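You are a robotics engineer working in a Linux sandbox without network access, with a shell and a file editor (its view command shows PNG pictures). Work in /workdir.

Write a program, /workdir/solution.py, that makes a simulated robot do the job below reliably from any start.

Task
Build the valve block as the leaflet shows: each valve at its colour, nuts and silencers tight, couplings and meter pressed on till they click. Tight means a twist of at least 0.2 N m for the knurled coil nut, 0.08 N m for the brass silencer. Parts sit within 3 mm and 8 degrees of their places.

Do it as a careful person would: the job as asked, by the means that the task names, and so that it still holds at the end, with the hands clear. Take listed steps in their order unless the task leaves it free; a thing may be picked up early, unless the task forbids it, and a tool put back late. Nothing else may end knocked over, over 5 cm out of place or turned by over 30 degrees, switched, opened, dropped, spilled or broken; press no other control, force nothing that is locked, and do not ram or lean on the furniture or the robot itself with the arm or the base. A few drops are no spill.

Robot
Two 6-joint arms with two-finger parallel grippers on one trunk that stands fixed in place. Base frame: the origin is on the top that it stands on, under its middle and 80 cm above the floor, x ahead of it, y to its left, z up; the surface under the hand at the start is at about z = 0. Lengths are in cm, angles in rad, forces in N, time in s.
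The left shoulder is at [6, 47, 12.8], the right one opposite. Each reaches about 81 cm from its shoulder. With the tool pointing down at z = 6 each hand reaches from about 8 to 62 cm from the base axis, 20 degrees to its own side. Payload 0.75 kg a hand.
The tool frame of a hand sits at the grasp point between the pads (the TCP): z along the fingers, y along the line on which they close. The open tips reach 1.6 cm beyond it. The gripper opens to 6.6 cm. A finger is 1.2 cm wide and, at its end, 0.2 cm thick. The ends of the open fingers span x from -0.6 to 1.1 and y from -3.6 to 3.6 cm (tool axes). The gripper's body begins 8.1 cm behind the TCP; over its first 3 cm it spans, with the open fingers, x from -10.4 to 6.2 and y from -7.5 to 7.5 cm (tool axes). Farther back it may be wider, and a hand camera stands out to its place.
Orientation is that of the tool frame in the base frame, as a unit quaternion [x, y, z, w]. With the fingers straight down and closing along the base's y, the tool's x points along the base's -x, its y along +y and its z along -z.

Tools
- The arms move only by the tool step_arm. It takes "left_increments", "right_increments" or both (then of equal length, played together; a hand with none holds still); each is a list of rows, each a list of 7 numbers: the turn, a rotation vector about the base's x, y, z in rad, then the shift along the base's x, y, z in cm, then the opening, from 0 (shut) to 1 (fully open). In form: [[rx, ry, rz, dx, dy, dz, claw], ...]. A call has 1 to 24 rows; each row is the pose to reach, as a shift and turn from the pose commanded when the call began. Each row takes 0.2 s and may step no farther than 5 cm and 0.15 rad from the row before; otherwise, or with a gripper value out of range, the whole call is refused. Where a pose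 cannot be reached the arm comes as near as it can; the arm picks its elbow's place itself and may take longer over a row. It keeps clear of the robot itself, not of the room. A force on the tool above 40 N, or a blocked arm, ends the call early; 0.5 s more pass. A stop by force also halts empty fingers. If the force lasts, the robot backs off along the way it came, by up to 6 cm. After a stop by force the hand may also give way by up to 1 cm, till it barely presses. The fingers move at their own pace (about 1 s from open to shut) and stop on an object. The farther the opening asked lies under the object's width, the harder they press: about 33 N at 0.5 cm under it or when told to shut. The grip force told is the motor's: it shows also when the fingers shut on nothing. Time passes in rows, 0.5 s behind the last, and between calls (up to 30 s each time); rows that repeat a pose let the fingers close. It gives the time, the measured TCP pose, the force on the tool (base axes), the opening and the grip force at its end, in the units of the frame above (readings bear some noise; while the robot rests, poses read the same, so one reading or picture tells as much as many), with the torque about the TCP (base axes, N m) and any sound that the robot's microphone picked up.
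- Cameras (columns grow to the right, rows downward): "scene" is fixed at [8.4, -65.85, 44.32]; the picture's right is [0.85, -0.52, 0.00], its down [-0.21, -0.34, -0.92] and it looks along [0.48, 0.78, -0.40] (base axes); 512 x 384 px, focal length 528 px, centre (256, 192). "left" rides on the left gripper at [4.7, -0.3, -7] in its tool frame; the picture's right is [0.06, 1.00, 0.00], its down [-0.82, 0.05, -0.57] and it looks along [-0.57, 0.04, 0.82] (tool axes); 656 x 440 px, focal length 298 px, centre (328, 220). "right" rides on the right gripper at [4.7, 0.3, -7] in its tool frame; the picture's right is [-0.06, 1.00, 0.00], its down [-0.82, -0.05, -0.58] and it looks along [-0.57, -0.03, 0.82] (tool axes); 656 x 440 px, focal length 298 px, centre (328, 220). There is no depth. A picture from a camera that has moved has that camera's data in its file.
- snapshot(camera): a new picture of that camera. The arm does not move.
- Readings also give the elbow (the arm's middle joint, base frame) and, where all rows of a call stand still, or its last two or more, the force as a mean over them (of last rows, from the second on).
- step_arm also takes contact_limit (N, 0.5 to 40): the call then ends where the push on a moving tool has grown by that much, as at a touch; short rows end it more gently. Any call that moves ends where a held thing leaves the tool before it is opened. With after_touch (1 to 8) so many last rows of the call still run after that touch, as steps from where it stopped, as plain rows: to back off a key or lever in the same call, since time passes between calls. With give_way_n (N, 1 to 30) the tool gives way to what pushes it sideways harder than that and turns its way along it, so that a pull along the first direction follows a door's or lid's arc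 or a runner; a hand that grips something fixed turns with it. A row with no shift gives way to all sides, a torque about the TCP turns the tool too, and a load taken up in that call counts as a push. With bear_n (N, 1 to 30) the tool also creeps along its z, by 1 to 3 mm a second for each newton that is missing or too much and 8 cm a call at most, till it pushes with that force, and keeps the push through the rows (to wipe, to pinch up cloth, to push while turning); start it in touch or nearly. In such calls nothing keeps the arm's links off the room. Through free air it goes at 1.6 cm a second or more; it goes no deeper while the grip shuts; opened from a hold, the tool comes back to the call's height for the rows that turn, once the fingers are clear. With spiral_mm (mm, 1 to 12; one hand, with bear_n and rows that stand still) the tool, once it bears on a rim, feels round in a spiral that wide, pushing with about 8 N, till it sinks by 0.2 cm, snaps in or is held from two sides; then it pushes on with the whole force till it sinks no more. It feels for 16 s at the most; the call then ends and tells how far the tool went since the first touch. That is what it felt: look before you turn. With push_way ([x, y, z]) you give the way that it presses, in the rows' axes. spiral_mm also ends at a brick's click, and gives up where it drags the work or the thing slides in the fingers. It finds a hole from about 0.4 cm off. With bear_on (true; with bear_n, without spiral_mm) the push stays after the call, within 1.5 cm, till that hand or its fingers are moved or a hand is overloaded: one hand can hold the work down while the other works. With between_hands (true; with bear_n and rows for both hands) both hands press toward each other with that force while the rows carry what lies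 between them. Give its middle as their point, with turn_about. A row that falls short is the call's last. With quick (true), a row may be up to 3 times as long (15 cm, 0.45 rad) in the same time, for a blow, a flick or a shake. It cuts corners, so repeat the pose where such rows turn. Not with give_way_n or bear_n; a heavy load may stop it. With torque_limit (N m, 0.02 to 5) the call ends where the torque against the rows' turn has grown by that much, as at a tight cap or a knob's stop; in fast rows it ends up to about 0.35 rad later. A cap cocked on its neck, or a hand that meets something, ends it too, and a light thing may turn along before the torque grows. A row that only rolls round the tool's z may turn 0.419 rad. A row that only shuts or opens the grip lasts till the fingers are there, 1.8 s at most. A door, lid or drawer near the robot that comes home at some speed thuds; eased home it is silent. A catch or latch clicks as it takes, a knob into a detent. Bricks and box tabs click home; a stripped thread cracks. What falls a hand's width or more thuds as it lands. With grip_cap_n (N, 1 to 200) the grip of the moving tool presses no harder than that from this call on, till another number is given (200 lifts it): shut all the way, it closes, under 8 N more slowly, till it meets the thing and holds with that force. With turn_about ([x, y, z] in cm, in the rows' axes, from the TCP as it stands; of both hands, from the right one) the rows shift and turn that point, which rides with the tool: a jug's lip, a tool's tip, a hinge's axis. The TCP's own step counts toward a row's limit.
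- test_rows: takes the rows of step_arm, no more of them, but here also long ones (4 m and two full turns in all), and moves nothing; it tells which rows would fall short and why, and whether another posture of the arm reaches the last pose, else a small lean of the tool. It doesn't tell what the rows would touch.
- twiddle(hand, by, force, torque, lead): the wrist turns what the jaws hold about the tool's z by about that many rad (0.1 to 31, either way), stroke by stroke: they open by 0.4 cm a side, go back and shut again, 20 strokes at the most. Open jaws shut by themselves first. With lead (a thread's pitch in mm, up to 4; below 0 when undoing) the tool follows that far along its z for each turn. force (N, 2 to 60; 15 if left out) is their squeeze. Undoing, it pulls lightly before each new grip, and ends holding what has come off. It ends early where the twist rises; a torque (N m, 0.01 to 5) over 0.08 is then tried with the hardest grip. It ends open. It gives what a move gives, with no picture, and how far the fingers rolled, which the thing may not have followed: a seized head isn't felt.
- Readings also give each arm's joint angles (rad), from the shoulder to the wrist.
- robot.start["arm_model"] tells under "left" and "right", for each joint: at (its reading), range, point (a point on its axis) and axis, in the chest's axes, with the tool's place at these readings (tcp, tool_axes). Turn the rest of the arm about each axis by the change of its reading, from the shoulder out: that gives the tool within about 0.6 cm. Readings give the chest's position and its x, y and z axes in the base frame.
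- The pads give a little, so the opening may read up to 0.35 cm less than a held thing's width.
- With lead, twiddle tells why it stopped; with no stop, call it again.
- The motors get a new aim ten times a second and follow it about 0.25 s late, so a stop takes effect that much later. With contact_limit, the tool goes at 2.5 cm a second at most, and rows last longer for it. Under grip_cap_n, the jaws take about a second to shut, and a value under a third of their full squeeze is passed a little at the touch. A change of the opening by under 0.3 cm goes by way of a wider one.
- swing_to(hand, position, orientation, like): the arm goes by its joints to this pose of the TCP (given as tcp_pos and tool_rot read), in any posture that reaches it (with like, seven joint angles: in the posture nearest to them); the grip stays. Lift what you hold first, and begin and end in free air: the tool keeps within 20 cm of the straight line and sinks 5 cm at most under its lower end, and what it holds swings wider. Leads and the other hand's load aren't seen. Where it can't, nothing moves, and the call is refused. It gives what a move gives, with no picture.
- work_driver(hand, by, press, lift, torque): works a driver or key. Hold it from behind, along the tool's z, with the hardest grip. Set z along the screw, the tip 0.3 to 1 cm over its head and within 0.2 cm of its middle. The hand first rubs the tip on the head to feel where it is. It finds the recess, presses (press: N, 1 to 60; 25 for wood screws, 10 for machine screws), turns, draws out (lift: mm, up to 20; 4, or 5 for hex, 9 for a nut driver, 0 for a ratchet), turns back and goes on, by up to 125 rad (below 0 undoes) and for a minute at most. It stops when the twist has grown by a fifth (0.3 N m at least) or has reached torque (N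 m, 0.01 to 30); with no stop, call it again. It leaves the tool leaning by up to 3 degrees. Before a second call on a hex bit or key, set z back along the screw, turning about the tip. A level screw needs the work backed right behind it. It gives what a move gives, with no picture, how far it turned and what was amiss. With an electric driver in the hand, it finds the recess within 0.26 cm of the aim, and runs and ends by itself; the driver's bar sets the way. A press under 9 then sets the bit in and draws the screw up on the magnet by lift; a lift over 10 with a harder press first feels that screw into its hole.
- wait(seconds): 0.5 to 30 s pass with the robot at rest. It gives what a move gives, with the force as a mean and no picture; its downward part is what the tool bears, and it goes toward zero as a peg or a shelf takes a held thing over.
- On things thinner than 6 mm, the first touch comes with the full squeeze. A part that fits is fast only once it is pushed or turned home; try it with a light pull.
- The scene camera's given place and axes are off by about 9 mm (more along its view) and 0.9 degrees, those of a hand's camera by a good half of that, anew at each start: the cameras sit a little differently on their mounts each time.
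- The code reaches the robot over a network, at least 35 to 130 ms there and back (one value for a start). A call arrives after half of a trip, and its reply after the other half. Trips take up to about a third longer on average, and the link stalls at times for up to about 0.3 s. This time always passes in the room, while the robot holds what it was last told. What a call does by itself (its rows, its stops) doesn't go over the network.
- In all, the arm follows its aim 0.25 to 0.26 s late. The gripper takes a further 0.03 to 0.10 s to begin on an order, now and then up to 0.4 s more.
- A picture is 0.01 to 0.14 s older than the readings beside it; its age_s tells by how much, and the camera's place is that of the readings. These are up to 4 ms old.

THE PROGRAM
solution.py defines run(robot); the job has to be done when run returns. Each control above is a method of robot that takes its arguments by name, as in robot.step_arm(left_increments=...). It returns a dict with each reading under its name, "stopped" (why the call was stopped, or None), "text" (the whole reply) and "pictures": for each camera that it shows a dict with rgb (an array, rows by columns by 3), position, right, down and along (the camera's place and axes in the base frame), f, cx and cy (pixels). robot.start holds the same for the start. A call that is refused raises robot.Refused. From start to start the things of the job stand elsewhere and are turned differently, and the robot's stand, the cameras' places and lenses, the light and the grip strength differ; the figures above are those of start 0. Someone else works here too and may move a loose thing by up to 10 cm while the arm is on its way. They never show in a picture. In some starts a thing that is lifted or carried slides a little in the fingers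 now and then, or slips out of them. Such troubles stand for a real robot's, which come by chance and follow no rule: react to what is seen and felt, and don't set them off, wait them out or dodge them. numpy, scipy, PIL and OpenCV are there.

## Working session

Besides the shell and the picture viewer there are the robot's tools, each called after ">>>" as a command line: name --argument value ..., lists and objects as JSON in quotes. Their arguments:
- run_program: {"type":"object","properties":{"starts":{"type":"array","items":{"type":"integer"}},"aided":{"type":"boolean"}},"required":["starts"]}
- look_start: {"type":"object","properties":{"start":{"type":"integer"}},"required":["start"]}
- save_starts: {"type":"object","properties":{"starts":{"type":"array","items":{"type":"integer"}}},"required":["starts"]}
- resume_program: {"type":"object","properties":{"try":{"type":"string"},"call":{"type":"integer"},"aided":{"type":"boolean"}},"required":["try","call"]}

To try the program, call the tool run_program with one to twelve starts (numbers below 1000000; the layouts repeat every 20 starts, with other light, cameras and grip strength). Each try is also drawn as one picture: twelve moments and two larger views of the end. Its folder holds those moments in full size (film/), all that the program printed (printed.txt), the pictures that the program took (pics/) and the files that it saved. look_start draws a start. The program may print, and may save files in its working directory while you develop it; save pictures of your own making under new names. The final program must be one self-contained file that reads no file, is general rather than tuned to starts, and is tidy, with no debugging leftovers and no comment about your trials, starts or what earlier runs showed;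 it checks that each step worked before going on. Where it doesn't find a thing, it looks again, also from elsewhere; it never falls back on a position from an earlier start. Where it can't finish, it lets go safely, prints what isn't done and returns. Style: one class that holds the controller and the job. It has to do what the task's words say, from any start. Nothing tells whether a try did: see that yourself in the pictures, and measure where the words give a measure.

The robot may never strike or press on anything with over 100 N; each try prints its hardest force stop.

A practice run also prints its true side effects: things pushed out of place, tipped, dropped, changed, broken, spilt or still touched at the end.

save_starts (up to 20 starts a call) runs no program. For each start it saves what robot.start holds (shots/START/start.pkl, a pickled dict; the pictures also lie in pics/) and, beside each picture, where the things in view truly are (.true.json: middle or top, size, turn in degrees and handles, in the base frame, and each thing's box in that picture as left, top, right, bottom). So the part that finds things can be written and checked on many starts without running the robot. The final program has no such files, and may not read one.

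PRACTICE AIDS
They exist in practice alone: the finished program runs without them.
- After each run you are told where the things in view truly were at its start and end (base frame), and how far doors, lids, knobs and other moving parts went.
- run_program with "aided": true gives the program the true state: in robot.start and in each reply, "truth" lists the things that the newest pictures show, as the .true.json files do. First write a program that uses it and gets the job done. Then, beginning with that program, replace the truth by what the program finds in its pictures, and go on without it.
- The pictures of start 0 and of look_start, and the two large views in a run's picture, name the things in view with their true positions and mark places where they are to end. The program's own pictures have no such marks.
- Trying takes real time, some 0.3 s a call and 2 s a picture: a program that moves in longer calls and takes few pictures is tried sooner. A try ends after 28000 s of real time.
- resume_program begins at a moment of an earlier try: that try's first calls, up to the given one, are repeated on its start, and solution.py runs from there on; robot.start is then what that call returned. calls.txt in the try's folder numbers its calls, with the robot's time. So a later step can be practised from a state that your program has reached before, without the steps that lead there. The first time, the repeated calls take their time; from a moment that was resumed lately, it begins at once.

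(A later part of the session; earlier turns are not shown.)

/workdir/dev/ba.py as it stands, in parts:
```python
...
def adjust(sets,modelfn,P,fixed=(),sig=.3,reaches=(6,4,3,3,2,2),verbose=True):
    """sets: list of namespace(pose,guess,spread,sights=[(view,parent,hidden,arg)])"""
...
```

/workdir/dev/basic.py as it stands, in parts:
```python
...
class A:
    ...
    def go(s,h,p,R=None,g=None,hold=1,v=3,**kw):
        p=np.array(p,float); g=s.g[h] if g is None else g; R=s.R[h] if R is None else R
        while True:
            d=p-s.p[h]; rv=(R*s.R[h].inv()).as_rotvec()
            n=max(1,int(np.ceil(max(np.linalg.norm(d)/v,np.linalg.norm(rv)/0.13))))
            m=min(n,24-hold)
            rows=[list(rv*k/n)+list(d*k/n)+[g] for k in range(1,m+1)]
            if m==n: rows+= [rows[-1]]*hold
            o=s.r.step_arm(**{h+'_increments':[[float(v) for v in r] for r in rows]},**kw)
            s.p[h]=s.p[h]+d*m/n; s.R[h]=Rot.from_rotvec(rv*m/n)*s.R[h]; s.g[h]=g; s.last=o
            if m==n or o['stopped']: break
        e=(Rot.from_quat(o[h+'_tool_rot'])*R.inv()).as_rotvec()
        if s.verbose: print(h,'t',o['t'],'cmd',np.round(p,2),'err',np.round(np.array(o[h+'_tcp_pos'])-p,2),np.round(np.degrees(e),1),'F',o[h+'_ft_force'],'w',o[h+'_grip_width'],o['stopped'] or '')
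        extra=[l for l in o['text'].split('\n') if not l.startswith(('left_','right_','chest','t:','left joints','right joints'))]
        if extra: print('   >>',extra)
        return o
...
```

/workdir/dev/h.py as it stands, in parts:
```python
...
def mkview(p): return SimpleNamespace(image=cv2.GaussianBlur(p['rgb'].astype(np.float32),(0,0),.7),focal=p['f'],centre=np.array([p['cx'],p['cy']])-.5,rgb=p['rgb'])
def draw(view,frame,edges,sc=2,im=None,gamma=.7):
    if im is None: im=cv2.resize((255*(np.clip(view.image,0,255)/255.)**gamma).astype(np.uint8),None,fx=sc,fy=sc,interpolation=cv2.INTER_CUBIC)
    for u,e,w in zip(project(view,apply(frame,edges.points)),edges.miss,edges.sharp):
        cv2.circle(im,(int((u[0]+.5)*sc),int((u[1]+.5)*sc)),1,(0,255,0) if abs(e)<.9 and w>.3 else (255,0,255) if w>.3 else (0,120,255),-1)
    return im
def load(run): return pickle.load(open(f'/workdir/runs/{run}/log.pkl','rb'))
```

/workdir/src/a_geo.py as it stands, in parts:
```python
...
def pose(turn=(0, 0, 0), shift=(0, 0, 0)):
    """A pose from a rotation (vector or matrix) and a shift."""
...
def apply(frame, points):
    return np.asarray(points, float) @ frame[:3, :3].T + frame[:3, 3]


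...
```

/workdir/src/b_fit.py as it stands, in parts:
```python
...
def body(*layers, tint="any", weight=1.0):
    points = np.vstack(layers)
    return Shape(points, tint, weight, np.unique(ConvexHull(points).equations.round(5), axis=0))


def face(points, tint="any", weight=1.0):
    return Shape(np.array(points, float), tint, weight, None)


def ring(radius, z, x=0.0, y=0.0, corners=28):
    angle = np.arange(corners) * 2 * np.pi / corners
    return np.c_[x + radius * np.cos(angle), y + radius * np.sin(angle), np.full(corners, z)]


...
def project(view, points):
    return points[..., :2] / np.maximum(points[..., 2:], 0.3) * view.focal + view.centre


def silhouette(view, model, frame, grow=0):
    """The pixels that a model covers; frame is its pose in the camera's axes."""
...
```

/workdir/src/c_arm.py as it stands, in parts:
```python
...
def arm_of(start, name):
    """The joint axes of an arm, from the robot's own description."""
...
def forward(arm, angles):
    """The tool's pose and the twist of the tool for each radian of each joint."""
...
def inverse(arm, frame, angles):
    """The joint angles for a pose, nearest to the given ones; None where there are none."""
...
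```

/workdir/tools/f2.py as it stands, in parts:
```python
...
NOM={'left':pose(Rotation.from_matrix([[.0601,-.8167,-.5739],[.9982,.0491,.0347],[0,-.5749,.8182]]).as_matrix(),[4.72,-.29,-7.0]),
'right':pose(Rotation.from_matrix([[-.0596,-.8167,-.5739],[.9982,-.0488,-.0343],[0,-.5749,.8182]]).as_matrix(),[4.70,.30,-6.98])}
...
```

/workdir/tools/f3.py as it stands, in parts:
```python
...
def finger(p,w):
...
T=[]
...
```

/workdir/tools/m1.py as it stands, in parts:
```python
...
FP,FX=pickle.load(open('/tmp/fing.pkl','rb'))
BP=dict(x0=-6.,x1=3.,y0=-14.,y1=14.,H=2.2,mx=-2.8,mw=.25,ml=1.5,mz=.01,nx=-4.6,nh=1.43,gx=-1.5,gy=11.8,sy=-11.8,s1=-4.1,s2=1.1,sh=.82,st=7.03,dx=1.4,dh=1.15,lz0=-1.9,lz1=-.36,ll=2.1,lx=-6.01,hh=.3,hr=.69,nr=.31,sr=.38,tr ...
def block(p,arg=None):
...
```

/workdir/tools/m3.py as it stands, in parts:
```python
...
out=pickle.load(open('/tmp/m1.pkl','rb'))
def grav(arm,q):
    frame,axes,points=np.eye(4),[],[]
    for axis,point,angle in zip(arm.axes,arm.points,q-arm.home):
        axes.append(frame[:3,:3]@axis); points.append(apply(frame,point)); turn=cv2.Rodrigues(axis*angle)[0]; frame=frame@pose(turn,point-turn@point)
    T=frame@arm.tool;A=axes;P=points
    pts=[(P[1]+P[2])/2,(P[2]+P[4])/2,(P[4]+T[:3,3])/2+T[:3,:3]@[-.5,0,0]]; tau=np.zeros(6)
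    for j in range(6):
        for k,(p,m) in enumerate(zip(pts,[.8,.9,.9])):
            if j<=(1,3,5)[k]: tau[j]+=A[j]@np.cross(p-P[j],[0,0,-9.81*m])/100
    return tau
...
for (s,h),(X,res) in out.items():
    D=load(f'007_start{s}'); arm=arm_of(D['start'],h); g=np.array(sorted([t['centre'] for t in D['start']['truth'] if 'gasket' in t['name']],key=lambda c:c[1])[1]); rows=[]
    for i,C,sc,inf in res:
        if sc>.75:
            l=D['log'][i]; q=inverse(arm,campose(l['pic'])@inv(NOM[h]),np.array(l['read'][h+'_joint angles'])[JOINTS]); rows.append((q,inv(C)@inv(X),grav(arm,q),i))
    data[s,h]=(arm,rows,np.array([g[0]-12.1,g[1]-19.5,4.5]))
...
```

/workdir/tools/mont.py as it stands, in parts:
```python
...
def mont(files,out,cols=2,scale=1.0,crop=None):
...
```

View /tmp/a.png

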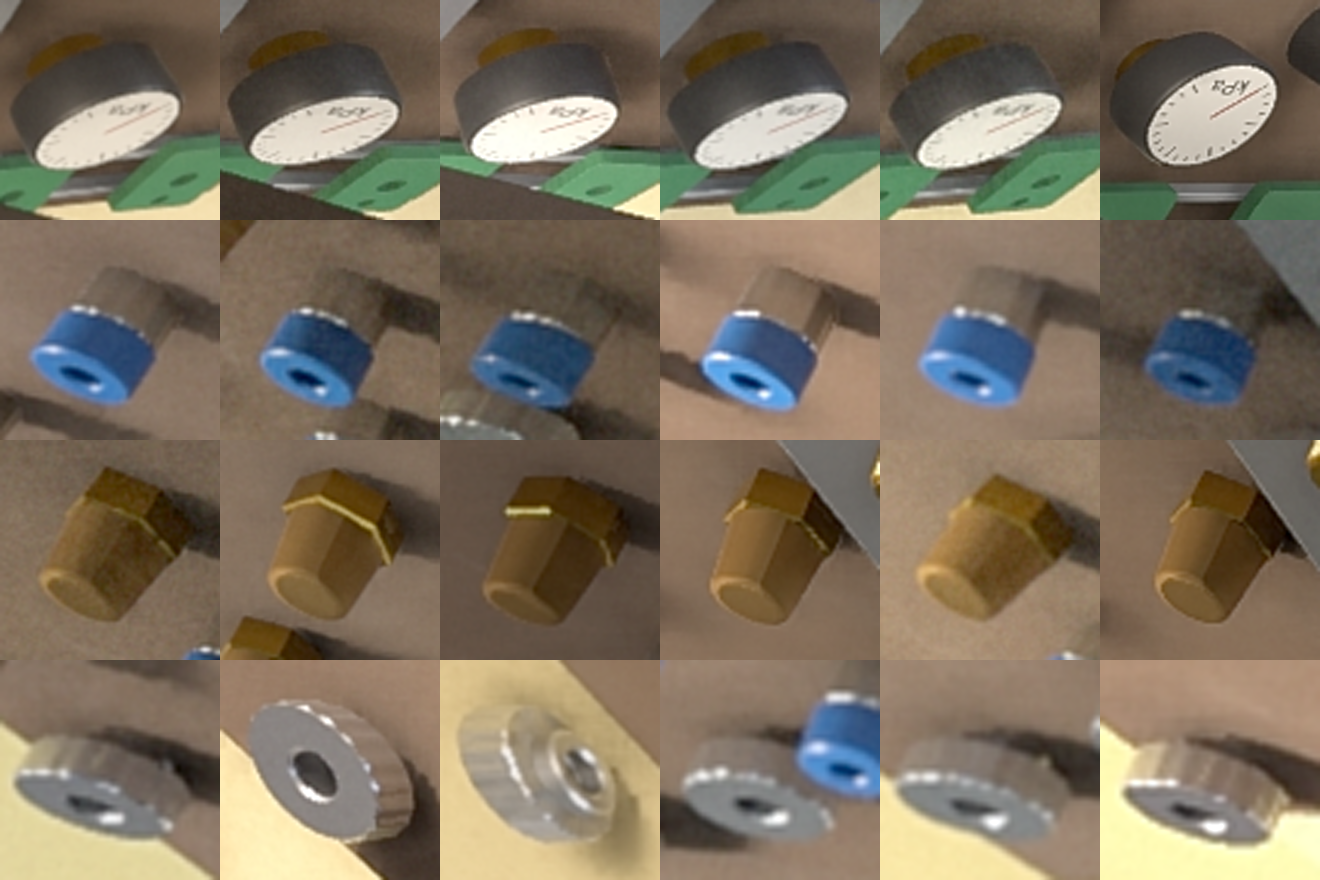

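```bash
cd /workdir; cat > tools/k5.py <<'E'
import sys; sys.path.insert(0,'tools')
from m1 import *
src=open('tools/m3.py').read(); exec(src[src.index('def grav'):src.index('data={}')])
for s in range(100,106):
  D=load(f'007_start{s}')
  for h in('left','right'):
    arm=arm_of(D['start'],h); rows=[]; prev=None
    for l in D['log']:
        if l['cam']!=h: continue
        r=l['read']; q=inverse(arm,rT(r,h),np.array(r[h+'_joint angles'])[JOINTS]); qc=inverse(arm,pose(Rotation.from_quat(l['cmd'][h][1]).as_matrix(),l['cmd'][h][0]),q)
        J=forward(arm,q)[1]; tau=J.T@np.r_[r[h+'_moment'],np.array(r[h+'_ft_force'])/100]
        if prev is not None: rows.append(((q-qc)/DEG,tau,grav(arm,q),np.sign(qc-prev)*(abs(qc-prev)>3*DEG)))
        prev=qc
    lag,tau,g,sg=[np.array(x) for x in zip(*rows)]
    print(s,h[0],'up',np.array([np.mean(lag[sg[:,j]>0,j]) for j in range(6)]),'sd',np.array([np.std(lag[sg[:,j]>0,j]) for j in range(6)]),'dn',np.array([np.mean(lag[sg[:,j]<0,j]) for j in range(6)]),'sd',np.array([np.std(lag[sg[:,j]<0,j]) for j in range(6)]))
    o=[]
    for j in range(6):
        A=np.c_[tau[:,j],g[:,j]]; c=np.linalg.lstsq(A,lag[:,j],rcond=1e-6)[0]; o.append(f'{c[0]:.2f},{c[1]:.2f}~{np.std(A@c-lag[:,j]):.2f}')
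    print('     ',o)
print(np.c_[lag,tau])
E
python tools/k5.py; cat runs/006_start0/printed.txt | head -70 | cut -c1-170
```

```text
100 l up [-0.06 -0.17 -0.13 -0.2   0.22 -0.19] sd [0.24 0.5  0.6  0.35 0.83 0.25] dn [-0.08  0.91  0.15  0.55  0.53  0.16] sd [0.21 0.25 0.73 0.33 0.75 0.15]
      ['0.11,0.00~0.21', '-0.61,0.09~0.59', '0.06,0.00~0.66', '1.82,0.24~0.34', '0.05,2.20~0.82', '-0.66,22.01~0.24']
100 r up [ 0.18 -0.4  -0.89 -0.4   0.7  -0.09] sd [0.35 0.88 0.63 0.71 1.45 0.29] dn [-0.12  1.38  0.02  0.7   0.8   0.08] sd [0.3  0.42 1.61 0.49 0.76 0.32]
      ['0.13,0.00~0.35', '-0.63,0.09~0.96', '0.17,-0.09~1.22', '2.14,-1.93~0.62', '-0.00,2.09~1.19', '1.75,40.76~0.25']
101 l up [-0.12 -0.13 -0.53 -0.31  0.08 -0.11] sd [0.31 0.7  0.52 0.65 1.24 0.23] dn [-0.08  1.04  0.23  0.62  0.53  0.04] sd [0.27 0.32 1.18 0.43 0.75 0.38]
      ['0.05,0.00~0.30', '-0.40,0.06~0.81', '0.13,0.00~1.03', '2.47,-0.37~0.58', '-0.02,0.55~1.00', '-1.80,44.12~0.21']
101 r up [-0.16 -0.4   0.17 -0.28  0.13 -0.19] sd [0.2  0.46 1.07 0.74 0.89 0.38] dn [-0.08  0.6   0.63  0.72  0.32 -0.03] sd [0.42 0.46 0.73 0.41 0.85 0.51]
      ['-0.01,0.00~0.32', '-0.13,0.00~0.62', '0.05,0.10~0.82', '3.10,-0.09~0.45', '0.04,1.08~0.85', '3.79,48.93~0.33']
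102 l up [ 0.06 -0.29 -0.61 -0.38  0.63 -0.04] sd [0.21 0.72 0.42 0.72 1.27 0.21] dn [-0.15  1.22  0.    0.56  0.47  0.17] sd [0.41 0.58 1.22 0.47 0.86 0.43]
      ['0.14,0.00~0.31', '-0.46,0.05~0.91', '0.15,-0.06~1.03', '3.16,-2.28~0.56', '-0.02,1.62~1.05', '-3.05,47.95~0.22']
102 r up [-0.07 -0.21 -0.12 -0.34  0.12 -0.08] sd [0.26 0.59 0.49 0.64 0.95 0.14] dn [-0.13  1.02  0.46  0.48  0.21 -0.04] sd [0.32 0.31 0.84 0.44 0.67 0.34]
      ['0.25,0.00~0.26', '-0.44,0.08~0.69', '0.10,0.04~0.70', '3.43,-0.28~0.46', '0.03,0.67~0.80', '-1.53,25.07~0.19']
103 l up [-0.16 -0.38 -0.19 -0.19 -0.15 -0.24] sd [0.17 0.35 0.5  0.37 0.7  0.13] dn [-0.15  0.94  0.84  0.53  0.25 -0.17] sd [0.3  0.4  0.48 0.36 0.34 0.26]
      ['0.17,0.00~0.22', '-0.48,0.03~0.64', '0.18,0.10~0.50', '0.71,-0.13~0.45', '-0.10,0.17~0.52', '-3.65,0.42~0.15']
103 r up [-0.   -0.44 -0.47 -0.35  0.25 -0.05] sd [0.22 0.73 0.85 0.83 1.35 0.23] dn [-0.08  1.04 -0.04  0.75  0.61 -0.02] sd [0.36 0.45 1.36 0.48 0.98 0.42]
      ['-0.01,0.00~0.31', '-0.20,0.01~0.94', '0.06,0.02~1.17', '3.76,-2.49~0.53', '0.02,1.74~1.15', '1.17,41.33~0.27']
104 l up [ 0.02 -0.47 -0.58 -0.07  0.65 -0.18] sd [0.38 0.55 0.5  0.84 0.94 0.29] dn [-0.04  1.06  0.14  0.69  0.7   0.04] sd [0.32 0.26 0.95 0.57 0.61 0.34]
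      ['0.44,0.00~0.32', '-0.30,0.02~0.79', '0.08,-0.04~0.81', '2.89,-2.19~0.53', '0.02,2.19~0.84', '-0.09,29.42~0.29']
104 r up [-0.02  0.08 -0.8  -0.44  0.64 -0.1 ] sd [0.36 0.47 0.39 0.56 0.61 0.18] dn [0.08 1.18 0.06 0.46 0.4  0.09] sd [0.3  0.28 0.67 0.41 0.49 0.38]
      ['0.48,0.00~0.30', '-0.08,0.07~0.65', '0.14,-0.09~0.54', '1.18,-0.20~0.52', '-0.02,0.48~0.57', '-2.15,40.90~0.19']
105 l up [-0.   -0.29  0.06 -0.34  0.24 -0.02] sd [0.26 0.36 0.31 0.53 0.56 0.23] dn [0.03 0.66 0.62 0.53 0.23 0.03] sd [0.28 0.32 0.44 0.3  0.34 0.25]
      ['0.08,0.00~0.26', '-0.19,0.00~0.54', '0.12,0.08~0.37', '1.63,-0.05~0.46', '0.03,0.81~0.45', '3.54,20.23~0.21']
105 r up [ 0.03 -0.4  -0.48 -0.07  0.75 -0.28] sd [0.29 0.73 0.75 0.89 1.06 0.32] dn [-0.13  1.03 -0.3   0.69  0.65 -0.11] sd [0.32 0.41 1.08 0.52 0.87 0.33]
      ['0.03,0.00~0.30', '-0.43,0.04~0.87', '0.09,-0.04~1.01', '3.27,-1.67~0.57', '0.05,1.91~1.02', '-3.76,11.12~0.29']
[[-0.4  -0.74 -0.27  0.39  1.15 -0.16  0.18  0.39  2.33  0.07  1.44  0.02]
 [-0.33 -0.75  0.2   1.03  0.97 -0.74 -0.    0.66  2.99  0.24  1.97  0.06]
 [-0.14 -0.64  0.55  0.69 -0.11 -0.84 -0.69  1.21  3.52  0.13  2.08 -0.  ]
 [ 0.13 -0.57  0.37 -0.04  0.04 -0.11  0.07  1.17  3.34 -0.05  1.9  -0.01]
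 [ 0.29  0.79 -0.86 -0.    0.9   0.06  0.08 -0.14 -3.11  0.1  -2.08 -0.05]
 [ 0.18 -0.39 -0.02  0.    0.41  0.18 -0.13  0.94  2.62 -0.03  2.09  0.01]
 [ 0.34 -1.11  1.53 -0.15 -0.23 -0.44 -1.36  0.34  2.58  0.14  2.73 -0.01]
 [ 0.34  1.36 -0.52 -1.17  0.73  0.06  0.28 -1.24 -4.47  0.01 -3.82 -0.01]
 [ 0.21  0.48  0.57 -0.27 -0.39  0.4   0.6   1.05 -1.18  0.12 -1.39 -0.03]
 [-0.36 -0.5   0.36  0.97  0.37  0.   -0.16  1.65  3.82 -0.01  2.84  0.03]
 [-0.43  1.48 -1.15  1.01  1.97 -0.27 -0.75  0.27 -3.21  0.04 -2.39 -0.04]
 [-0.45  1.31 -2.65  1.21  3.03 -0.2   0.07  1.9   3.95  0.06  2.94 -0.01]
 [ 0.07 -1.05  1.22 -0.02 -0.43 -0.39 -0.3   1.05  3.04 -0.2   2.44  0.01]]
t: 5.5
left_tcp_pos: [34.97, 11.09, 16.77]
left_tool_rot: [-0.003, 1.0, 0.003, -0.002]
left_ft_force: [0.8, -0.4, 4.3]
left_moment: [0.14, 0.23, -0.02]
left_grip_width: 6.59
left_gripper_force: 0.1
left_joint angles: [0.892, 0.37, 0.0, 1.265, -0.002, 1.517, 0.895]
left_elbow: [16.27, 34.2, 38.6]
right_tcp_pos: [25.11, -34.86, 24.86]
right_tool_rot: [0.001, 1.0, 0.005, 0.001]
right_ft_force: [5.1, 3.6, 2.4]
right_moment: [0.05, -0.21, -0.02]
right_grip_width: 6.59
right_gripper_force: 0.0
right_joint angles: [0.559, -0.44, 0.0, 1.932, 0.009, 1.642, 0.56]
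right_elbow: [-0.3, -50.9, 42.5]
chest position: [0.0, 0.0, 12.82]
chest axes: [[1.0, 0.0, 0.0], [0.0, 1.0, 0.0], [0.0, 0.0, 1.0]]
swing 5.5 cmd [0. 0. 0. 0. 0. 0.] read [-0.04  0.27  0.07 -0.15  0.23  0.19] tau [-0.15 -1.7  -1.2   0.01  0.1  -0.02]
wait 6.6 cmd [0. 0. 0. 0. 0. 0.] read [-0.04  0.27  0.07 -0.15  0.23  0.19] tau [ 0.53 -1.4  -1.07  0.31  0.03  0.01]
wait 9.2 cmd [0. 0. 0. 0. 0. 0.] read [-0.04  0.27  0.19 -0.15  0.11  0.19] tau [-0.11 -0.94 -0.51  0.05  0.24  0.02]
wait 17.8 cmd [0. 0. 0. 0. 0. 0.] read [ 0.08  0.39  0.3  -0.15  0.11  0.19] tau [-0.21 -0.78 -0.16 -0.04  0.35 -0.02]
(0, 1, 5) 18.8 cmd [0.15 0.6  0.   0.   0.   0.25] read [ 0.08  0.96  0.3  -0.03  0.23  0.3 ] tau [-0.21  0.39  1.81 -0.02  1.21 -0.02]
(0, 1, 5) 19.8 cmd [0.3 1.2 0.  0.  0.  0.5] read [ 0.14  1.47  0.3  -0.03  0.11  0.42] tau [-0.19 -0.43  0.75  0.04  0.91 -0.  ]
(0, 1, 5) 20.9 cmd [0.45 1.8  0.   0.   0.   0.75] read [ 0.37  2.39  0.19 -0.15  0.23  0.53] tau [-0.39  0.5   2.71 -0.16  1.83 -0.01]
(0, 1, 5) 21.9 cmd [0.6 2.4 0.  0.  0.  1. ] read [ 0.65  2.79  0.19 -0.15  0.23  1.11] tau [-0.36 -0.18  1.08 -0.08  1.01 -0.04]
   wait 24.5 cmd [0.6 2.4 0.  0.  0.  1. ] read [ 0.65  2.79  0.19 -0.15  0.23  1.11] tau [ 0.29  0.04  0.93  0.23  0.78 -0.04]
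(0, 1, 5) 25.5 cmd [0.45 1.8  0.   0.   0.   0.75] read [ 0.65  2.79  0.3  -0.15  0.11  1.11] tau [ 0.11  0.15 -0.1  -0.03 -0.33  0.  ]
(0, 1, 5) 26.5 cmd [0.3 1.2 0.  0.  0.  0.5] read [ 0.37  2.79  0.47 -0.03 -0.17  0.42] tau [ 0.18 -0.54 -3.68 -0.07 -2.54 -0.02]
(0, 1, 5) 27.6 cmd [0.15 0.6  0.   0.   0.   0.25] read [ 0.25  2.28  0.59 -0.03 -0.    0.19] tau [-0.02 -0.12 -3.09 -0.09 -2.33 -0.01]
(0, 1, 5) 28.7 cmd [0. 0. 0. 0. 0. 0.] read [-0.04  1.65  0.7  -0.03 -0.17  0.13] tau [ 0.36  0.53 -1.88  0.12 -1.63  0.  ]
(0, 1, 5) 29.7 cmd [-0.15 -0.6   0.    0.    0.   -0.25] read [-0.15  1.36  0.7  -0.03 -0.17  0.02] tau [-0.68  1.66 -0.03 -0.36 -1.05  0.02]
(0, 1, 5) 30.7 cmd [-0.3 -1.2  0.   0.   0.  -0.5] read [-0.15  0.56  0.7  -0.03 -0.   -0.5 ] tau [-0.19  0.8  -1.35 -0.03 -1.41  0.04]
(0, 1, 5) 31.7 cmd [-0.45 -1.8   0.    0.    0.   -0.75] read [-0.44 -0.13  0.7  -0.03  0.11 -0.67] tau [-0.22  0.81 -1.23 -0.19 -1.45 -0.01]
(0, 1, 5) 32.8 cmd [-0.6 -2.4  0.   0.   0.  -1. ] read [-0.44 -0.65  0.47 -0.03  0.11 -0.67] tau [ 0.14  0.55 -1.42  0.11 -1.27 -0.  ]
   wait 35.4 cmd [-0.6 -2.4  0.   0.   0.  -1. ] read [-0.44 -0.7   0.47 -0.03  0.11 -0.67] tau [-0.05  1.   -1.35  0.   -1.48  0.02]
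(0, 1, 5) 36.4 cmd [-0.45 -1.8   0.    0.    0.   -0.75] read [-0.44 -0.7   0.47 -0.03 -0.   -0.67] tau [-0.02  1.    0.88  0.06  0.02  0.01]
(0, 1, 5) 37.4 cmd [-0.3 -1.2  0.   0.   0.  -0.5] read [-0.44 -0.7   0.47 -0.03 -0.   -0.67] tau [ 0.02 -0.19  0.18 -0.05  0.35 -0.  ]
(0, 1, 5) 38.5 cmd [-0.15 -0.6   0.    0.    0.   -0.25] read [-0.15 -0.42  0.47 -0.03 -0.   -0.5 ] tau [-0.39 -0.36  0.91 -0.09  0.98 -0.01]
(0, 1, 5) 39.5 cmd [0. 0. 0. 0. 0. 0.] read [-0.04  0.27  0.47 -0.03 -0.    0.13] tau [ 0.03  0.09  1.69 -0.01  1.18 -0.01]
(2,) 40.5 cmd [0.  0.  0.6 0.  0.  0. ] read [-0.04  0.5   0.47 -0.03  0.23  0.13] tau [-0.46 -0.48  0.   -0.2   0.09 -0.02]
(2,) 41.5 cmd [0.  0.  1.2 0.  0.  0. ] read [-0.04  0.5   1.1  -0.03  0.23  0.13] tau [ 0.06 -0.55 -0.46  0.04 -0.22 -0.  ]
(2,) 42.5 cmd [0.  0.  1.8 0.  0.  0. ] read [-0.04  0.5   1.39 -0.03  0.28  0.13] tau [ 0.2  -0.91 -1.08  0.12 -0.56  0.01]
(2,) 43.5 cmd [0.  0.  2.4 0.  0.  0. ] read [-0.04  0.5   2.48 -0.03  0.11  0.13] tau [-0.09 -0.83 -1.13 -0.01 -0.29 -0.01]
   wait 46.2 cmd [0.  0.  2.4 0.  0.  0. ] read [-0.04  0.5   2.59 -0.03  0.11  0.13] tau [ 0.07 -0.65 -0.91  0.   -0.2  -0.02]
(2,) 47.2 cmd [0.  0.  1.8 0.  0.  0. ] read [-0.04  0.56  2.42 -0.03  0.11  0.13] tau [ 0.1   0.73  2.95 -0.    1.8   0.01]
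(2,) 48.2 cmd [0.  0.  1.2 0.  0.  0. ] read [-0.04  0.56  1.62 -0.03  0.23  0.13] tau [ 0.07  0.99  2.97  0.02  1.73 -0.02]
(2,) 49.2 cmd [0.  0.  0.6 0.  0.  0. ] read [-0.04  0.56  1.27 -0.03  0.23  0.13] tau [ 0.41  0.91  2.51  0.19  1.46 -0.02]
(2,) 50.2 cmd [0. 0. 0. 0. 0. 0.] read [-0.04  0.56  1.1   0.08 -0.    0.13] tau [ 0.2   0.97  2.24 -0.03  1.48 -0.02]
(2,) 51.3 cmd [ 0.   0.  -0.6  0.   0.   0. ] read [-0.04  0.67  0.19 -0.03 -0.    0.13] tau [-0.22  0.09  0.7  -0.1   0.71 -0.03]
(2,) 52.3 cmd [ 0.   0.  -1.2  0.   0.   0. ] read [-0.04  0.67 -0.33 -0.15 -0.12  0.13] tau [-0.5   0.86  1.95 -0.12  1.25 -0.02]
(2,) 53.3 cmd [ 0.   0.  -1.8  0.   0.   0. ] read [-0.04  0.67 -0.79 -0.03 -0.17  0.13] tau [ 0.18 -0.4   0.43 -0.06  0.75 -0.02]
(2,) 54.3 cmd [ 0.   0.  -2.4  0.   0.   0. ] read [-0.04  0.67 -1.53 -0.03 -0.12  0.13] tau [-0.29  1.43  2.79 -0.05  1.55  0.01]
   wait 57.0 cmd [ 0.   0.  -2.4  0.   0.   0. ] read [-0.04  0.67 -1.59 -0.03 -0.12  0.13] tau [-0.27  0.99  2.17 -0.04  1.25  0.02]
(2,) 58.0 cmd [ 0.   0.  -1.8  0.   0.   0. ] read [-0.04  0.67 -1.42 -0.03 -0.29  0.19] tau [-0.43 -0.9  -1.76 -0.32 -0.79 -0.04]
(2,) 59.0 cmd [ 0.   0.  -1.2  0.   0.   0. ] read [-0.04  0.67 -1.02  0.08  0.11  0.19] tau [ 0.3  -0.49  0.08  0.18  0.14 -0.03]
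(2,) 60.0 cmd [ 0.   0.  -0.6  0.   0.   0. ] read [-0.04  0.67 -0.1  -0.03 -0.12  0.19] tau [-0.18 -0.78 -1.75 -0.01 -0.86  0.01]
(2,) 61.0 cmd [0. 0. 0. 0. 0. 0.] read [-0.04  0.67  0.07 -0.03 -0.    0.19] tau [-0.16 -0.93 -1.72 -0.02 -0.94 -0.03]
(3, 4) 62.1 cmd [0.  0.  0.  0.3 0.3 0. ] read [-0.04  0.67  0.47  0.08 -0.    0.19] tau [ 0.25 -0.78 -1.84  0.06 -1.08  0.  ]
(3, 4) 63.1 cmd [0.  0.  0.  0.6 0.6 0. ] read [-0.04  0.67  0.47  0.14  0.28  0.19] tau [-0.01 -0.24 -0.15 -0.1  -0.16  0.  ]
(3, 4) 64.1 cmd [0.  0.  0.  0.9 0.9 0. ] read [-0.04  0.67  0.47  0.88  0.63  0.19] tau [ 0.27 -0.46 -0.54 -0.   -0.25 -0.06]
(3, 4) 65.1 cmd [0.  0.  0.  1.2 1.2 0. ] read [-0.04  0.67  0.47  0.94  0.91  0.19] tau [-0.2  -0.96 -1.68 -0.12 -0.96  0.02]
   wait 67.8 cmd [0.  0.  0.  1.2 1.2 0. ] read [-0.04  0.67  0.47  0.94  0.91  0.19] tau [ 0.11 -0.45 -1.19 -0.05 -0.81  0.  ]
(3, 4) 68.8 cmd [0.  0.  0.  0.9 0.9 0. ] read [-0.04  0.67  0.47  0.94  0.91  0.19] tau [ 0.05 -0.07  0.52 -0.11  0.31 -0.01]
(3, 4) 69.8 cmd [0.  0.  0.  0.6 0.6 0. ] read [0.08 0.67 0.47 0.54 0.91 0.19] tau [-0.25  0.27  1.18 -0.03  0.94 -0.04]
(3, 4) 70.8 cmd [0.  0.  0.  0.3 0.3 0. ] read [0.08 0.67 0.47 0.54 0.28 0.19] tau [ 0.25 -0.16  0.13  0.18  0.35 -0.06]
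(3, 4) 71.8 cmd [0. 0. 0. 0. 0. 0.] read [0.08 0.67 0.47 0.14 0.28 0.19] tau [ 0.16  0.51  1.93  0.15  1.42 -0.  ]
(3, 4) 72.8 cmd [ 0.   0.   0.  -0.3 -0.3  0. ] read [ 0.08  0.67  0.42 -0.2   0.28  0.19] tau [-0.47  0.54  2.66 -0.08  1.94  0.02]
(3, 4) 73.9 cmd [ 0.   0.   0.  -0.6 -0.6  0. ] read [ 0.08  0.67  0.42 -0.32 -0.69  0.19] tau [-0.02  0.3   0.89  0.14  0.43  0.04]
```

```bash
cd /workdir; cat > tools/p1.py <<'E'
import sys; sys.path.insert(0,'tools')
from m1 import *
out=pickle.load(open('/tmp/m1.pkl','rb'))
def slab(l,w,r,z):
    a=np.arange(5)*np.pi/8
    return np.vstack([np.c_[sx*(l-r)+r*np.cos(a+k*np.pi/2),sy*(w-r)+r*np.sin(a+k*np.pi/2),np.full(5,z)] for k,(sx,sy) in enumerate(((1,1),(-1,1),(-1,-1),(1,-1)))])
def m_gasket(p,a=None):
    g=SimpleNamespace(**p); return [body(slab(g.l,g.w,g.r,0),slab(g.l,g.w,g.r,g.h),tint='green'),face(ring(g.r1,g.h),'dark'),face(ring(g.r2,g.h,g.d),'dark')]
def m_valve(p,c):
    g=SimpleNamespace(**p); return [body(slab(g.l,g.w,g.r,0),slab(g.l,g.w,g.r,g.h),tint=c),face(ring(g.r1,g.h),'dark'),face(ring(g.r2,g.h,g.d),'dark'),face(slab(g.l,g.w,g.r,g.h),weight=.3),
      body(ring(g.br,-g.l,g.bz)[:,::-1],ring(g.br,-g.l-g.bl,g.bz)[:,::-1],tint='dark',weight=.3)]
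def m_coil(p,a=None):
    g=SimpleNamespace(**p); return [body(ring(g.r,0),ring(g.r,g.h),tint='dark'),face(ring(g.r,g.h),weight=.3),face(ring(g.r1,g.h),'dark')]
def m_nut(p,a=None):
    g=SimpleNamespace(**p); return [body(ring(g.r,g.b),ring(g.r,g.h),weight=.5),face(ring(g.rt,g.h)),face(ring(g.r1,g.h)),body(ring(g.rb,0),ring(g.rb,g.b),weight=.3)]
def m_coupling(p,a=None):
    g=SimpleNamespace(**p); return [body(ring(g.r,g.b),ring(g.r,g.h-g.c),ring(g.r-g.c,g.h),tint='blue'),face(ring(g.r1,g.h),'dark'),body(ring(g.rb,0),ring(g.rb,g.b),weight=.2)]
def m_silencer(p,a=None):
    g=SimpleNamespace(**p); return [body(ring(g.r0,g.b),ring(g.r1,g.h-g.c),ring(g.r1-g.c,g.h),tint='brass'),body(ring(g.r,0,corners=6),ring(g.r,g.b,corners=6),tint='brass'),face(ring(g.rt,g.h),weight=.3)]
def m_meter(p,a=None):
    g=SimpleNamespace(**p); return [body(ring(g.r,g.b),ring(g.r,g.h),tint='dark'),face(ring(g.rd,g.h),'light'),body(ring(g.rs,0),ring(g.rs,g.b),tint='brass',weight=.5)]
SPEC=dict(gasket=(m_gasket,dict(l=2.05,w=1.6,r=.3,h=.6,r1=.45,r2=.27,d=1.4),('h',)),
 valve=(m_valve,dict(l=2.05,w=1.6,r=.3,h=2.6,r1=.45,r2=.27,d=1.4,br=.4,bz=1.,bl=.3),()),
 coil=(m_coil,dict(r=1.5,h=2.6,r1=.45),()),nut=(m_nut,dict(r=1.3,b=.5,h=1.5,rt=1.25,r1=.45,rb=.8),()),
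 coupling=(m_coupling,dict(r=.8,b=1.7,h=2.6,c=.1,r1=.33,rb=.8),()),silencer=(m_silencer,dict(r0=.8,r1=.62,b=1.,h=3.,c=.15,r=.92,rt=.5),()),
 meter=(m_meter,dict(r=2.1,b=2.2,h=3.9,rd=1.95,rs=1.1),()))
if __name__=='__main__':
  obj={k:[] for k in SPEC}
  for s in range(100,112):
    D=load(f'007_start{s}'); T={}
    for l in D['log']:
        for t in l['truth']: T[t['name'],tuple(t['centre'])]=t
    g=np.array(sorted([t['centre'] for t in D['start']['truth'] if 'gasket' in t['name']],key=lambda c:c[1])[1]); W=np.array([g[0]-12.1,g[1]-19.5,4.5])
    V=[]
    for h in NOM:
        X,res=out[s,h]
        for i,C,sc,inf in res:
            if sc>.75: l=D['log'][i]; v=mkview(l['pic']); V.append((v,C,silhouette(v,finger(FP,l['read'][h+'_grip_width']),inv(X),4)|silhouette(v,block(BP),C,2)))
    for t in list(T.values())+[dict(name='meter',centre=W+[6,19.5,0],foot_top_z=[2.3],yaw=0,tilt=0)]:
        k=[k for k in SPEC if k in t['name']][-1]; k='gasket' if 'gasket' in t['name'] else k
        if t['tilt'] or len(obj[k])>=8: continue
        fr=at(*(np.array([*t['centre'][:2],t['foot_top_z'][0]])-W),(t['yaw']+90)*DEG); arg=t['name'].split()[0]; S=[]
        for v,C,hid in V:
            c=apply(C,fr[:3,3]+[0,0,1]); u=project(v,c).astype(int)
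            if norm(c)<28 and 30<u[0]<626 and 30<u[1]<410 and not hid[u[1]-12:u[1]+12,u[0]-12:u[0]+12].any(): S.append((v,C,hid,arg))
        if len(S)>=4:
            rs=[fit([x[:3] for x in S],SPEC[k][0](SPEC[k][1],arg),fr@at(yaw=y),[.002,.002,.3,.3,.3,.03],(8,5,3)) for y in((0,.35,.7) if k=='silencer' else (0,))]; r=max(rs,key=lambda r:r.score)
            obj[k].append(SimpleNamespace(pose=r.pose,guess=r.pose@at(z=fr[2,3]-r.pose[2,3]),spread=[.002,.002,.3,.3,.3,.01],sights=S,fr=fr))
  ims=[]
  for k,sets in obj.items():
    print(k,len(sets),sum(len(s.sights) for s in sets)); P=adjust(sets,SPEC[k][0],SPEC[k][1],fixed=SPEC[k][2],sig=.2,reaches=(5,4,3,2,2),verbose=False)
    print('  pos err',np.mean([s.pose[:3,3]-s.fr[:3,3] for s in sets],0),np.std([s.pose[:3,3]-s.fr[:3,3] for s in sets],0))
    for s in sets[:3]:
      for j in(0,-1):
        v,C,_,_=s.sights[j]; u=project(v,apply(C@s.pose,[0,0,1.3])); im=np.pad(draw(v,C@s.pose,s.edges[j],3),((110,110),(110,110),(0,0))); x,y=(u*3).astype(int); ims.append(im[y:y+200,x:x+220])
  mont(ims,'/tmp/a.png',6)
E
time python tools/p1.py | grep -v ^sd
```

```text
gasket 0 0
{'l': 2.05, 'w': 1.6, 'r': 0.3, 'h': 0.6, 'r1': 0.45, 'r2': 0.27, 'd': 1.4}
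  pos err nan nan
valve 0 0
{'l': 2.05, 'w': 1.6, 'r': 0.3, 'h': 2.6, 'r1': 0.45, 'r2': 0.27, 'd': 1.4, 'br': 0.4, 'bz': 1.0, 'bl': 0.3}
  pos err nan nan
coil 1 4
{'r': 1.484, 'h': 2.493, 'r1': 0.428}
  pos err [-0.  0.  0.] [0. 0. 0.]
nut 0 0
{'r': 1.3, 'b': 0.5, 'h': 1.5, 'rt': 1.25, 'r1': 0.45, 'rb': 0.8}
  pos err nan nan
coupling 0 0
{'r': 0.8, 'b': 1.7, 'h': 2.6, 'c': 0.1, 'r1': 0.33, 'rb': 0.8}
  pos err nan nan
silencer 1 4
{'r0': 0.869, 'r1': 0.637, 'b': 0.822, 'h': 2.876, 'c': 0.07, 'r': 0.94, 'rt': 0.525}
  pos err [ 0.03 -0.03 -0.  ] [0. 0. 0.]
meter 0 0
{'r': 2.1, 'b': 2.2, 'h': 3.9, 'rd': 1.95, 'rs': 1.1}
  pos err nan nan
numpy/_core/fromnumeric.py:3860: RuntimeWarning: Mean of empty slice.
  return _methods._mean(a, axis=axis, dtype=dtype,
numpy/_core/_methods.py:144: RuntimeWarning: invalid value encountered in scalar divide
  ret = ret.dtype.type(ret / rcount)
numpy/_core/_methods.py:222: RuntimeWarning: Degrees of freedom <= 0 for slice
  ret = _var(a, axis=axis, dtype=dtype, out=out, ddof=ddof,
numpy/_core/_methods.py:180: RuntimeWarning: invalid value encountered in divide
  arrmean = um.true_divide(arrmean, div, out=arrmean,
numpy/_core/_methods.py:214: RuntimeWarning: invalid value encountered in scalar divide
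  ret = ret.dtype.type(ret / rcount)

real	0m4.645s
user	0m4.498s
sys	0m0.337s
```

View /tmp/a.png

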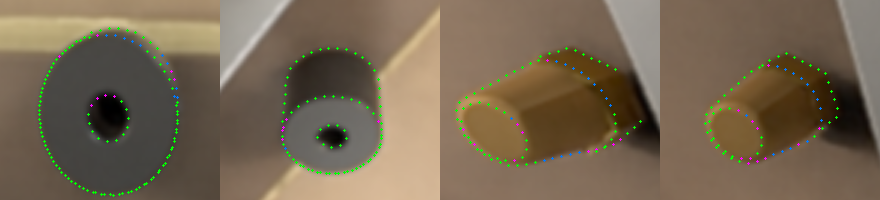

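```bash
cd /workdir; sed -i 's/norm(c)<28/norm(c)<33/; s/len(S)>=4/len(S)>=(2 if k!="meter" else 3)/; s/len(obj\[k\])>=8/len(obj[k])>=14/' tools/p1.py; time python tools/p1.py 2>&1| grep -v ^sd
```

```text
gasket 8 21
{'l': 2.039, 'w': 1.608, 'r': 0.359, 'h': 0.6, 'r1': 0.425, 'r2': 0.27, 'd': 1.36}
  pos err [-0.02  0.03  0.  ] [0.06 0.04 0.  ]
valve 11 38
{'l': 2.068, 'w': 1.615, 'r': 0.358, 'h': 2.572, 'r1': 0.425, 'r2': 0.276, 'd': 1.352, 'br': 0.406, 'bz': 0.91, 'bl': 0.248}
  pos err [ 0.    0.05 -0.  ] [0.04 0.04 0.01]
coil 7 29
{'r': 1.48, 'h': 2.506, 'r1': 0.425}
  pos err [ 0.01 -0.    0.  ] [0.03 0.01 0.  ]
nut 3 9
{'r': 1.283, 'b': 0.552, 'h': 1.411, 'rt': 1.296, 'r1': 0.394, 'rb': 0.776}
  pos err [ 0.02 -0.    0.  ] [0.01 0.02 0.  ]
coupling 14 53
{'r': 0.785, 'b': 1.485, 'h': 2.564, 'c': -0.001, 'r1': 0.274, 'rb': 0.716}
  pos err [-0.01 -0.02  0.  ] [0.02 0.03 0.  ]
silencer 9 35
{'r0': 0.859, 'r1': 0.61, 'b': 0.848, 'h': 2.928, 'c': 0.031, 'r': 0.89, 'rt': 0.523}
  pos err [-0.01 -0.04  0.  ] [0.01 0.02 0.  ]
meter 4 17
{'r': 2.091, 'b': 2.065, 'h': 3.853, 'rd': 1.937, 'rs': 1.198}
  pos err [-0.04 -0.07 -0.  ] [0.07 0.06 0.  ]
real	0m15.115s
user	0m14.332s
sys	0m1.064s
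```

View /tmp/a.png

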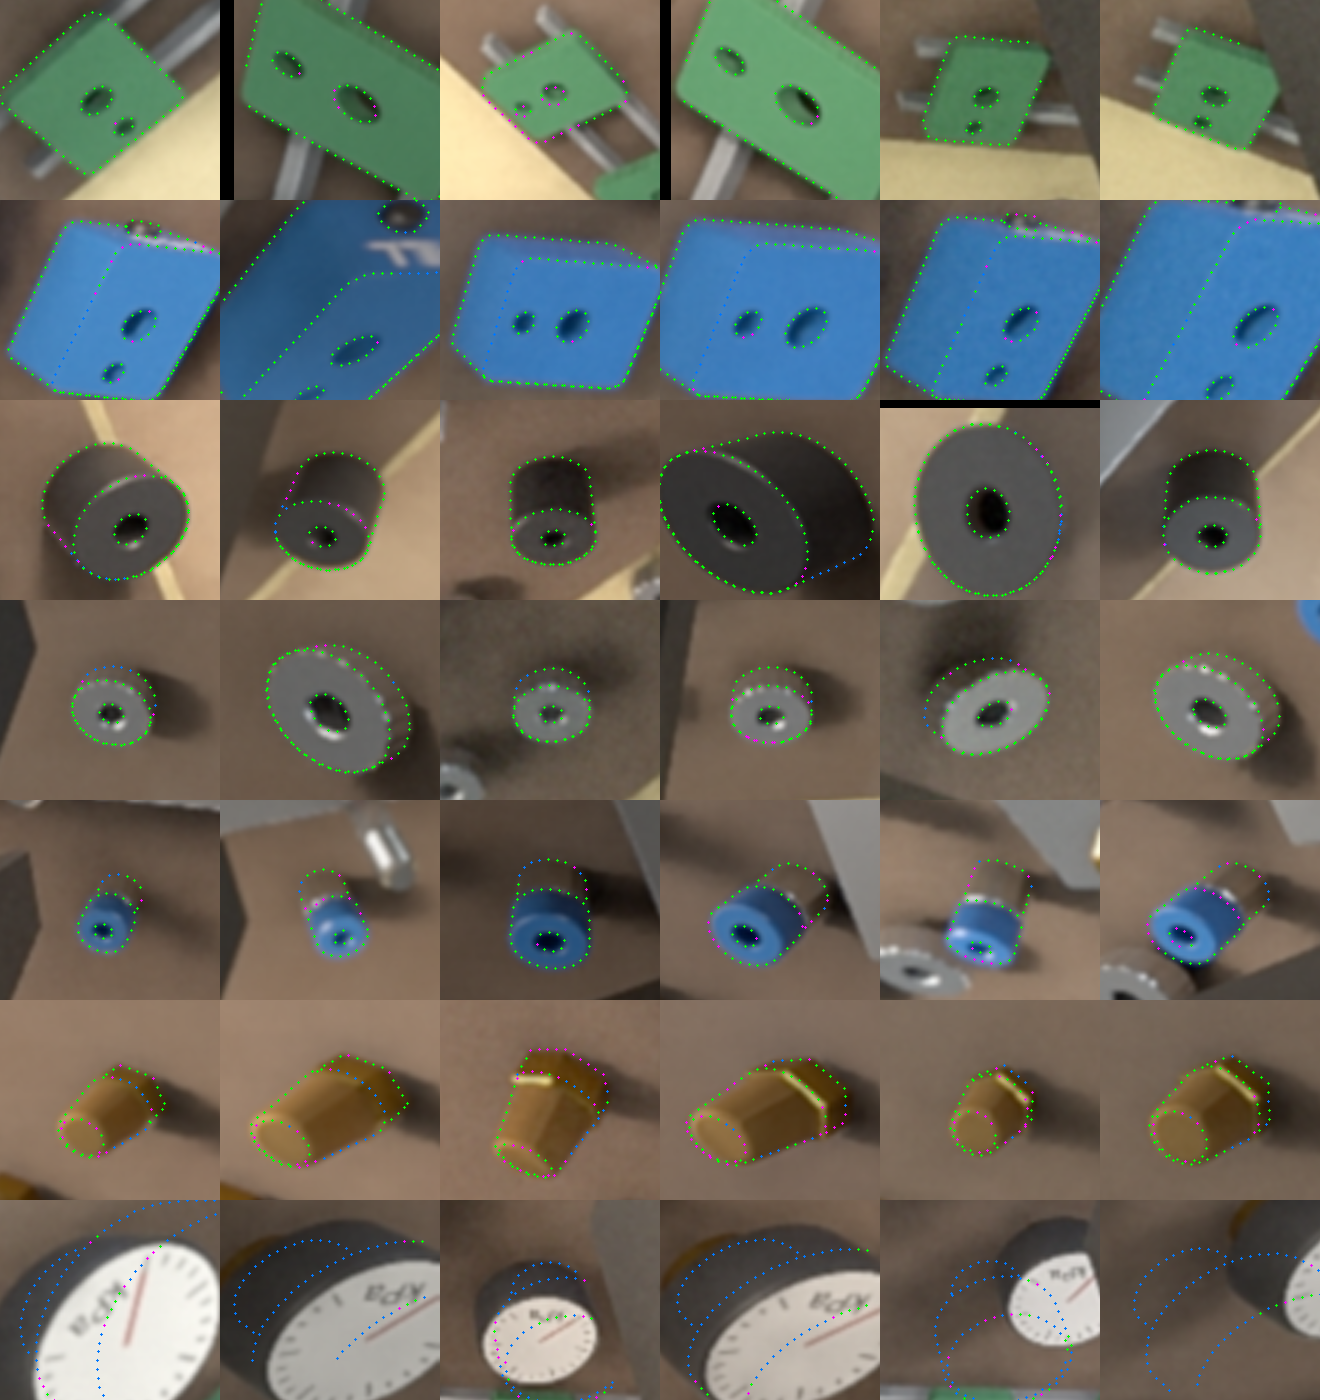

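```bash
cd /workdir; cat > tools/p2.py <<'E'
import sys; sys.path.insert(0,'tools')
from p1 import *
sets=[]
for s in range(100,112):
    D=load(f'007_start{s}'); S=[];A=[];b=[]
    for h in NOM:
        X,res=out[s,h]
        for i,C,sc,inf in res:
            if sc<.75: continue
            l=D['log'][i]; v=mkview(l['pic']); hid=silhouette(v,finger(FP,l['read'][h+'_grip_width']),inv(X),4)
            u=project(v,apply(C,[6,19.5,2.5])); im=v.image; m=(im.min(2)>130)&(im.max(2)-im.min(2)<35)
            m=cv2.morphologyEx(m.astype(np.uint8),cv2.MORPH_CLOSE,np.ones((5,5))); n,lab,st,c=cv2.connectedComponentsWithStats(m)
            for k in range(1,n):
                x,y,w,hh,a=st[k]
                if 500<a<9000 and norm(c[k]-u)<45 and x>5 and y>5 and x+w<650 and not hid[y:y+hh,x:x+w].any() and a>.6*w*hh:
                    d=inv(C)[:3,:3]@np.r_[(c[k]-v.centre)/v.focal,1]; d/=norm(d); Pm=np.eye(3)-np.outer(d,d); A.append(Pm); b.append(Pm@inv(C)[:3,3]); S.append((v,C,hid|silhouette(v,block(BP),C,2),0))
    if len(S)>=3:
        p=np.linalg.lstsq(np.vstack(A),np.concatenate(b),rcond=None)[0]; print(s,len(S),p)
        fr=at(p[0],p[1],-2.2); sets.append(SimpleNamespace(pose=fr,guess=fr,spread=[.002,.002,.002,.3,.3,.005],sights=S,top=p[2]+2.2))
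h=np.median([s.top for s in sets]); P=adjust(sets,m_meter,dict(r=2.0,b=h-1.7,h=h,rd=1.9,rs=1.1),sig=.5,reaches=(8,6,5,4,3,2,2),verbose=False); ims=[]
for s in sets[:3]:
    for j in range(min(4,len(s.sights))):
        v,C,_,_=s.sights[j]; u=project(v,apply(C@s.pose,[0,0,2.5])); im=np.pad(draw(v,C@s.pose,s.edges[j],2),((150,150),(150,150),(0,0))); x,y=(u*2).astype(int); ims.append(im[y+30:y+270,x:x+300])
mont(ims,'/tmp/a.png',4)
E
python tools/p2.py
```

```text
106 5 [ 3.84 21.12  1.05]
108 3 [ 5.44 18.5   1.07]
109 3 [ 5.7  19.02  0.73]
110 4 [ 5.03 18.42  1.45]
{'r': 1.968, 'b': 1.398, 'h': 3.278, 'rd': 1.827, 'rs': 0.952}
sd {'r': 0.006, 'b': 0.02, 'h': 0.013, 'rd': 0.004, 'rs': 0.035}
```

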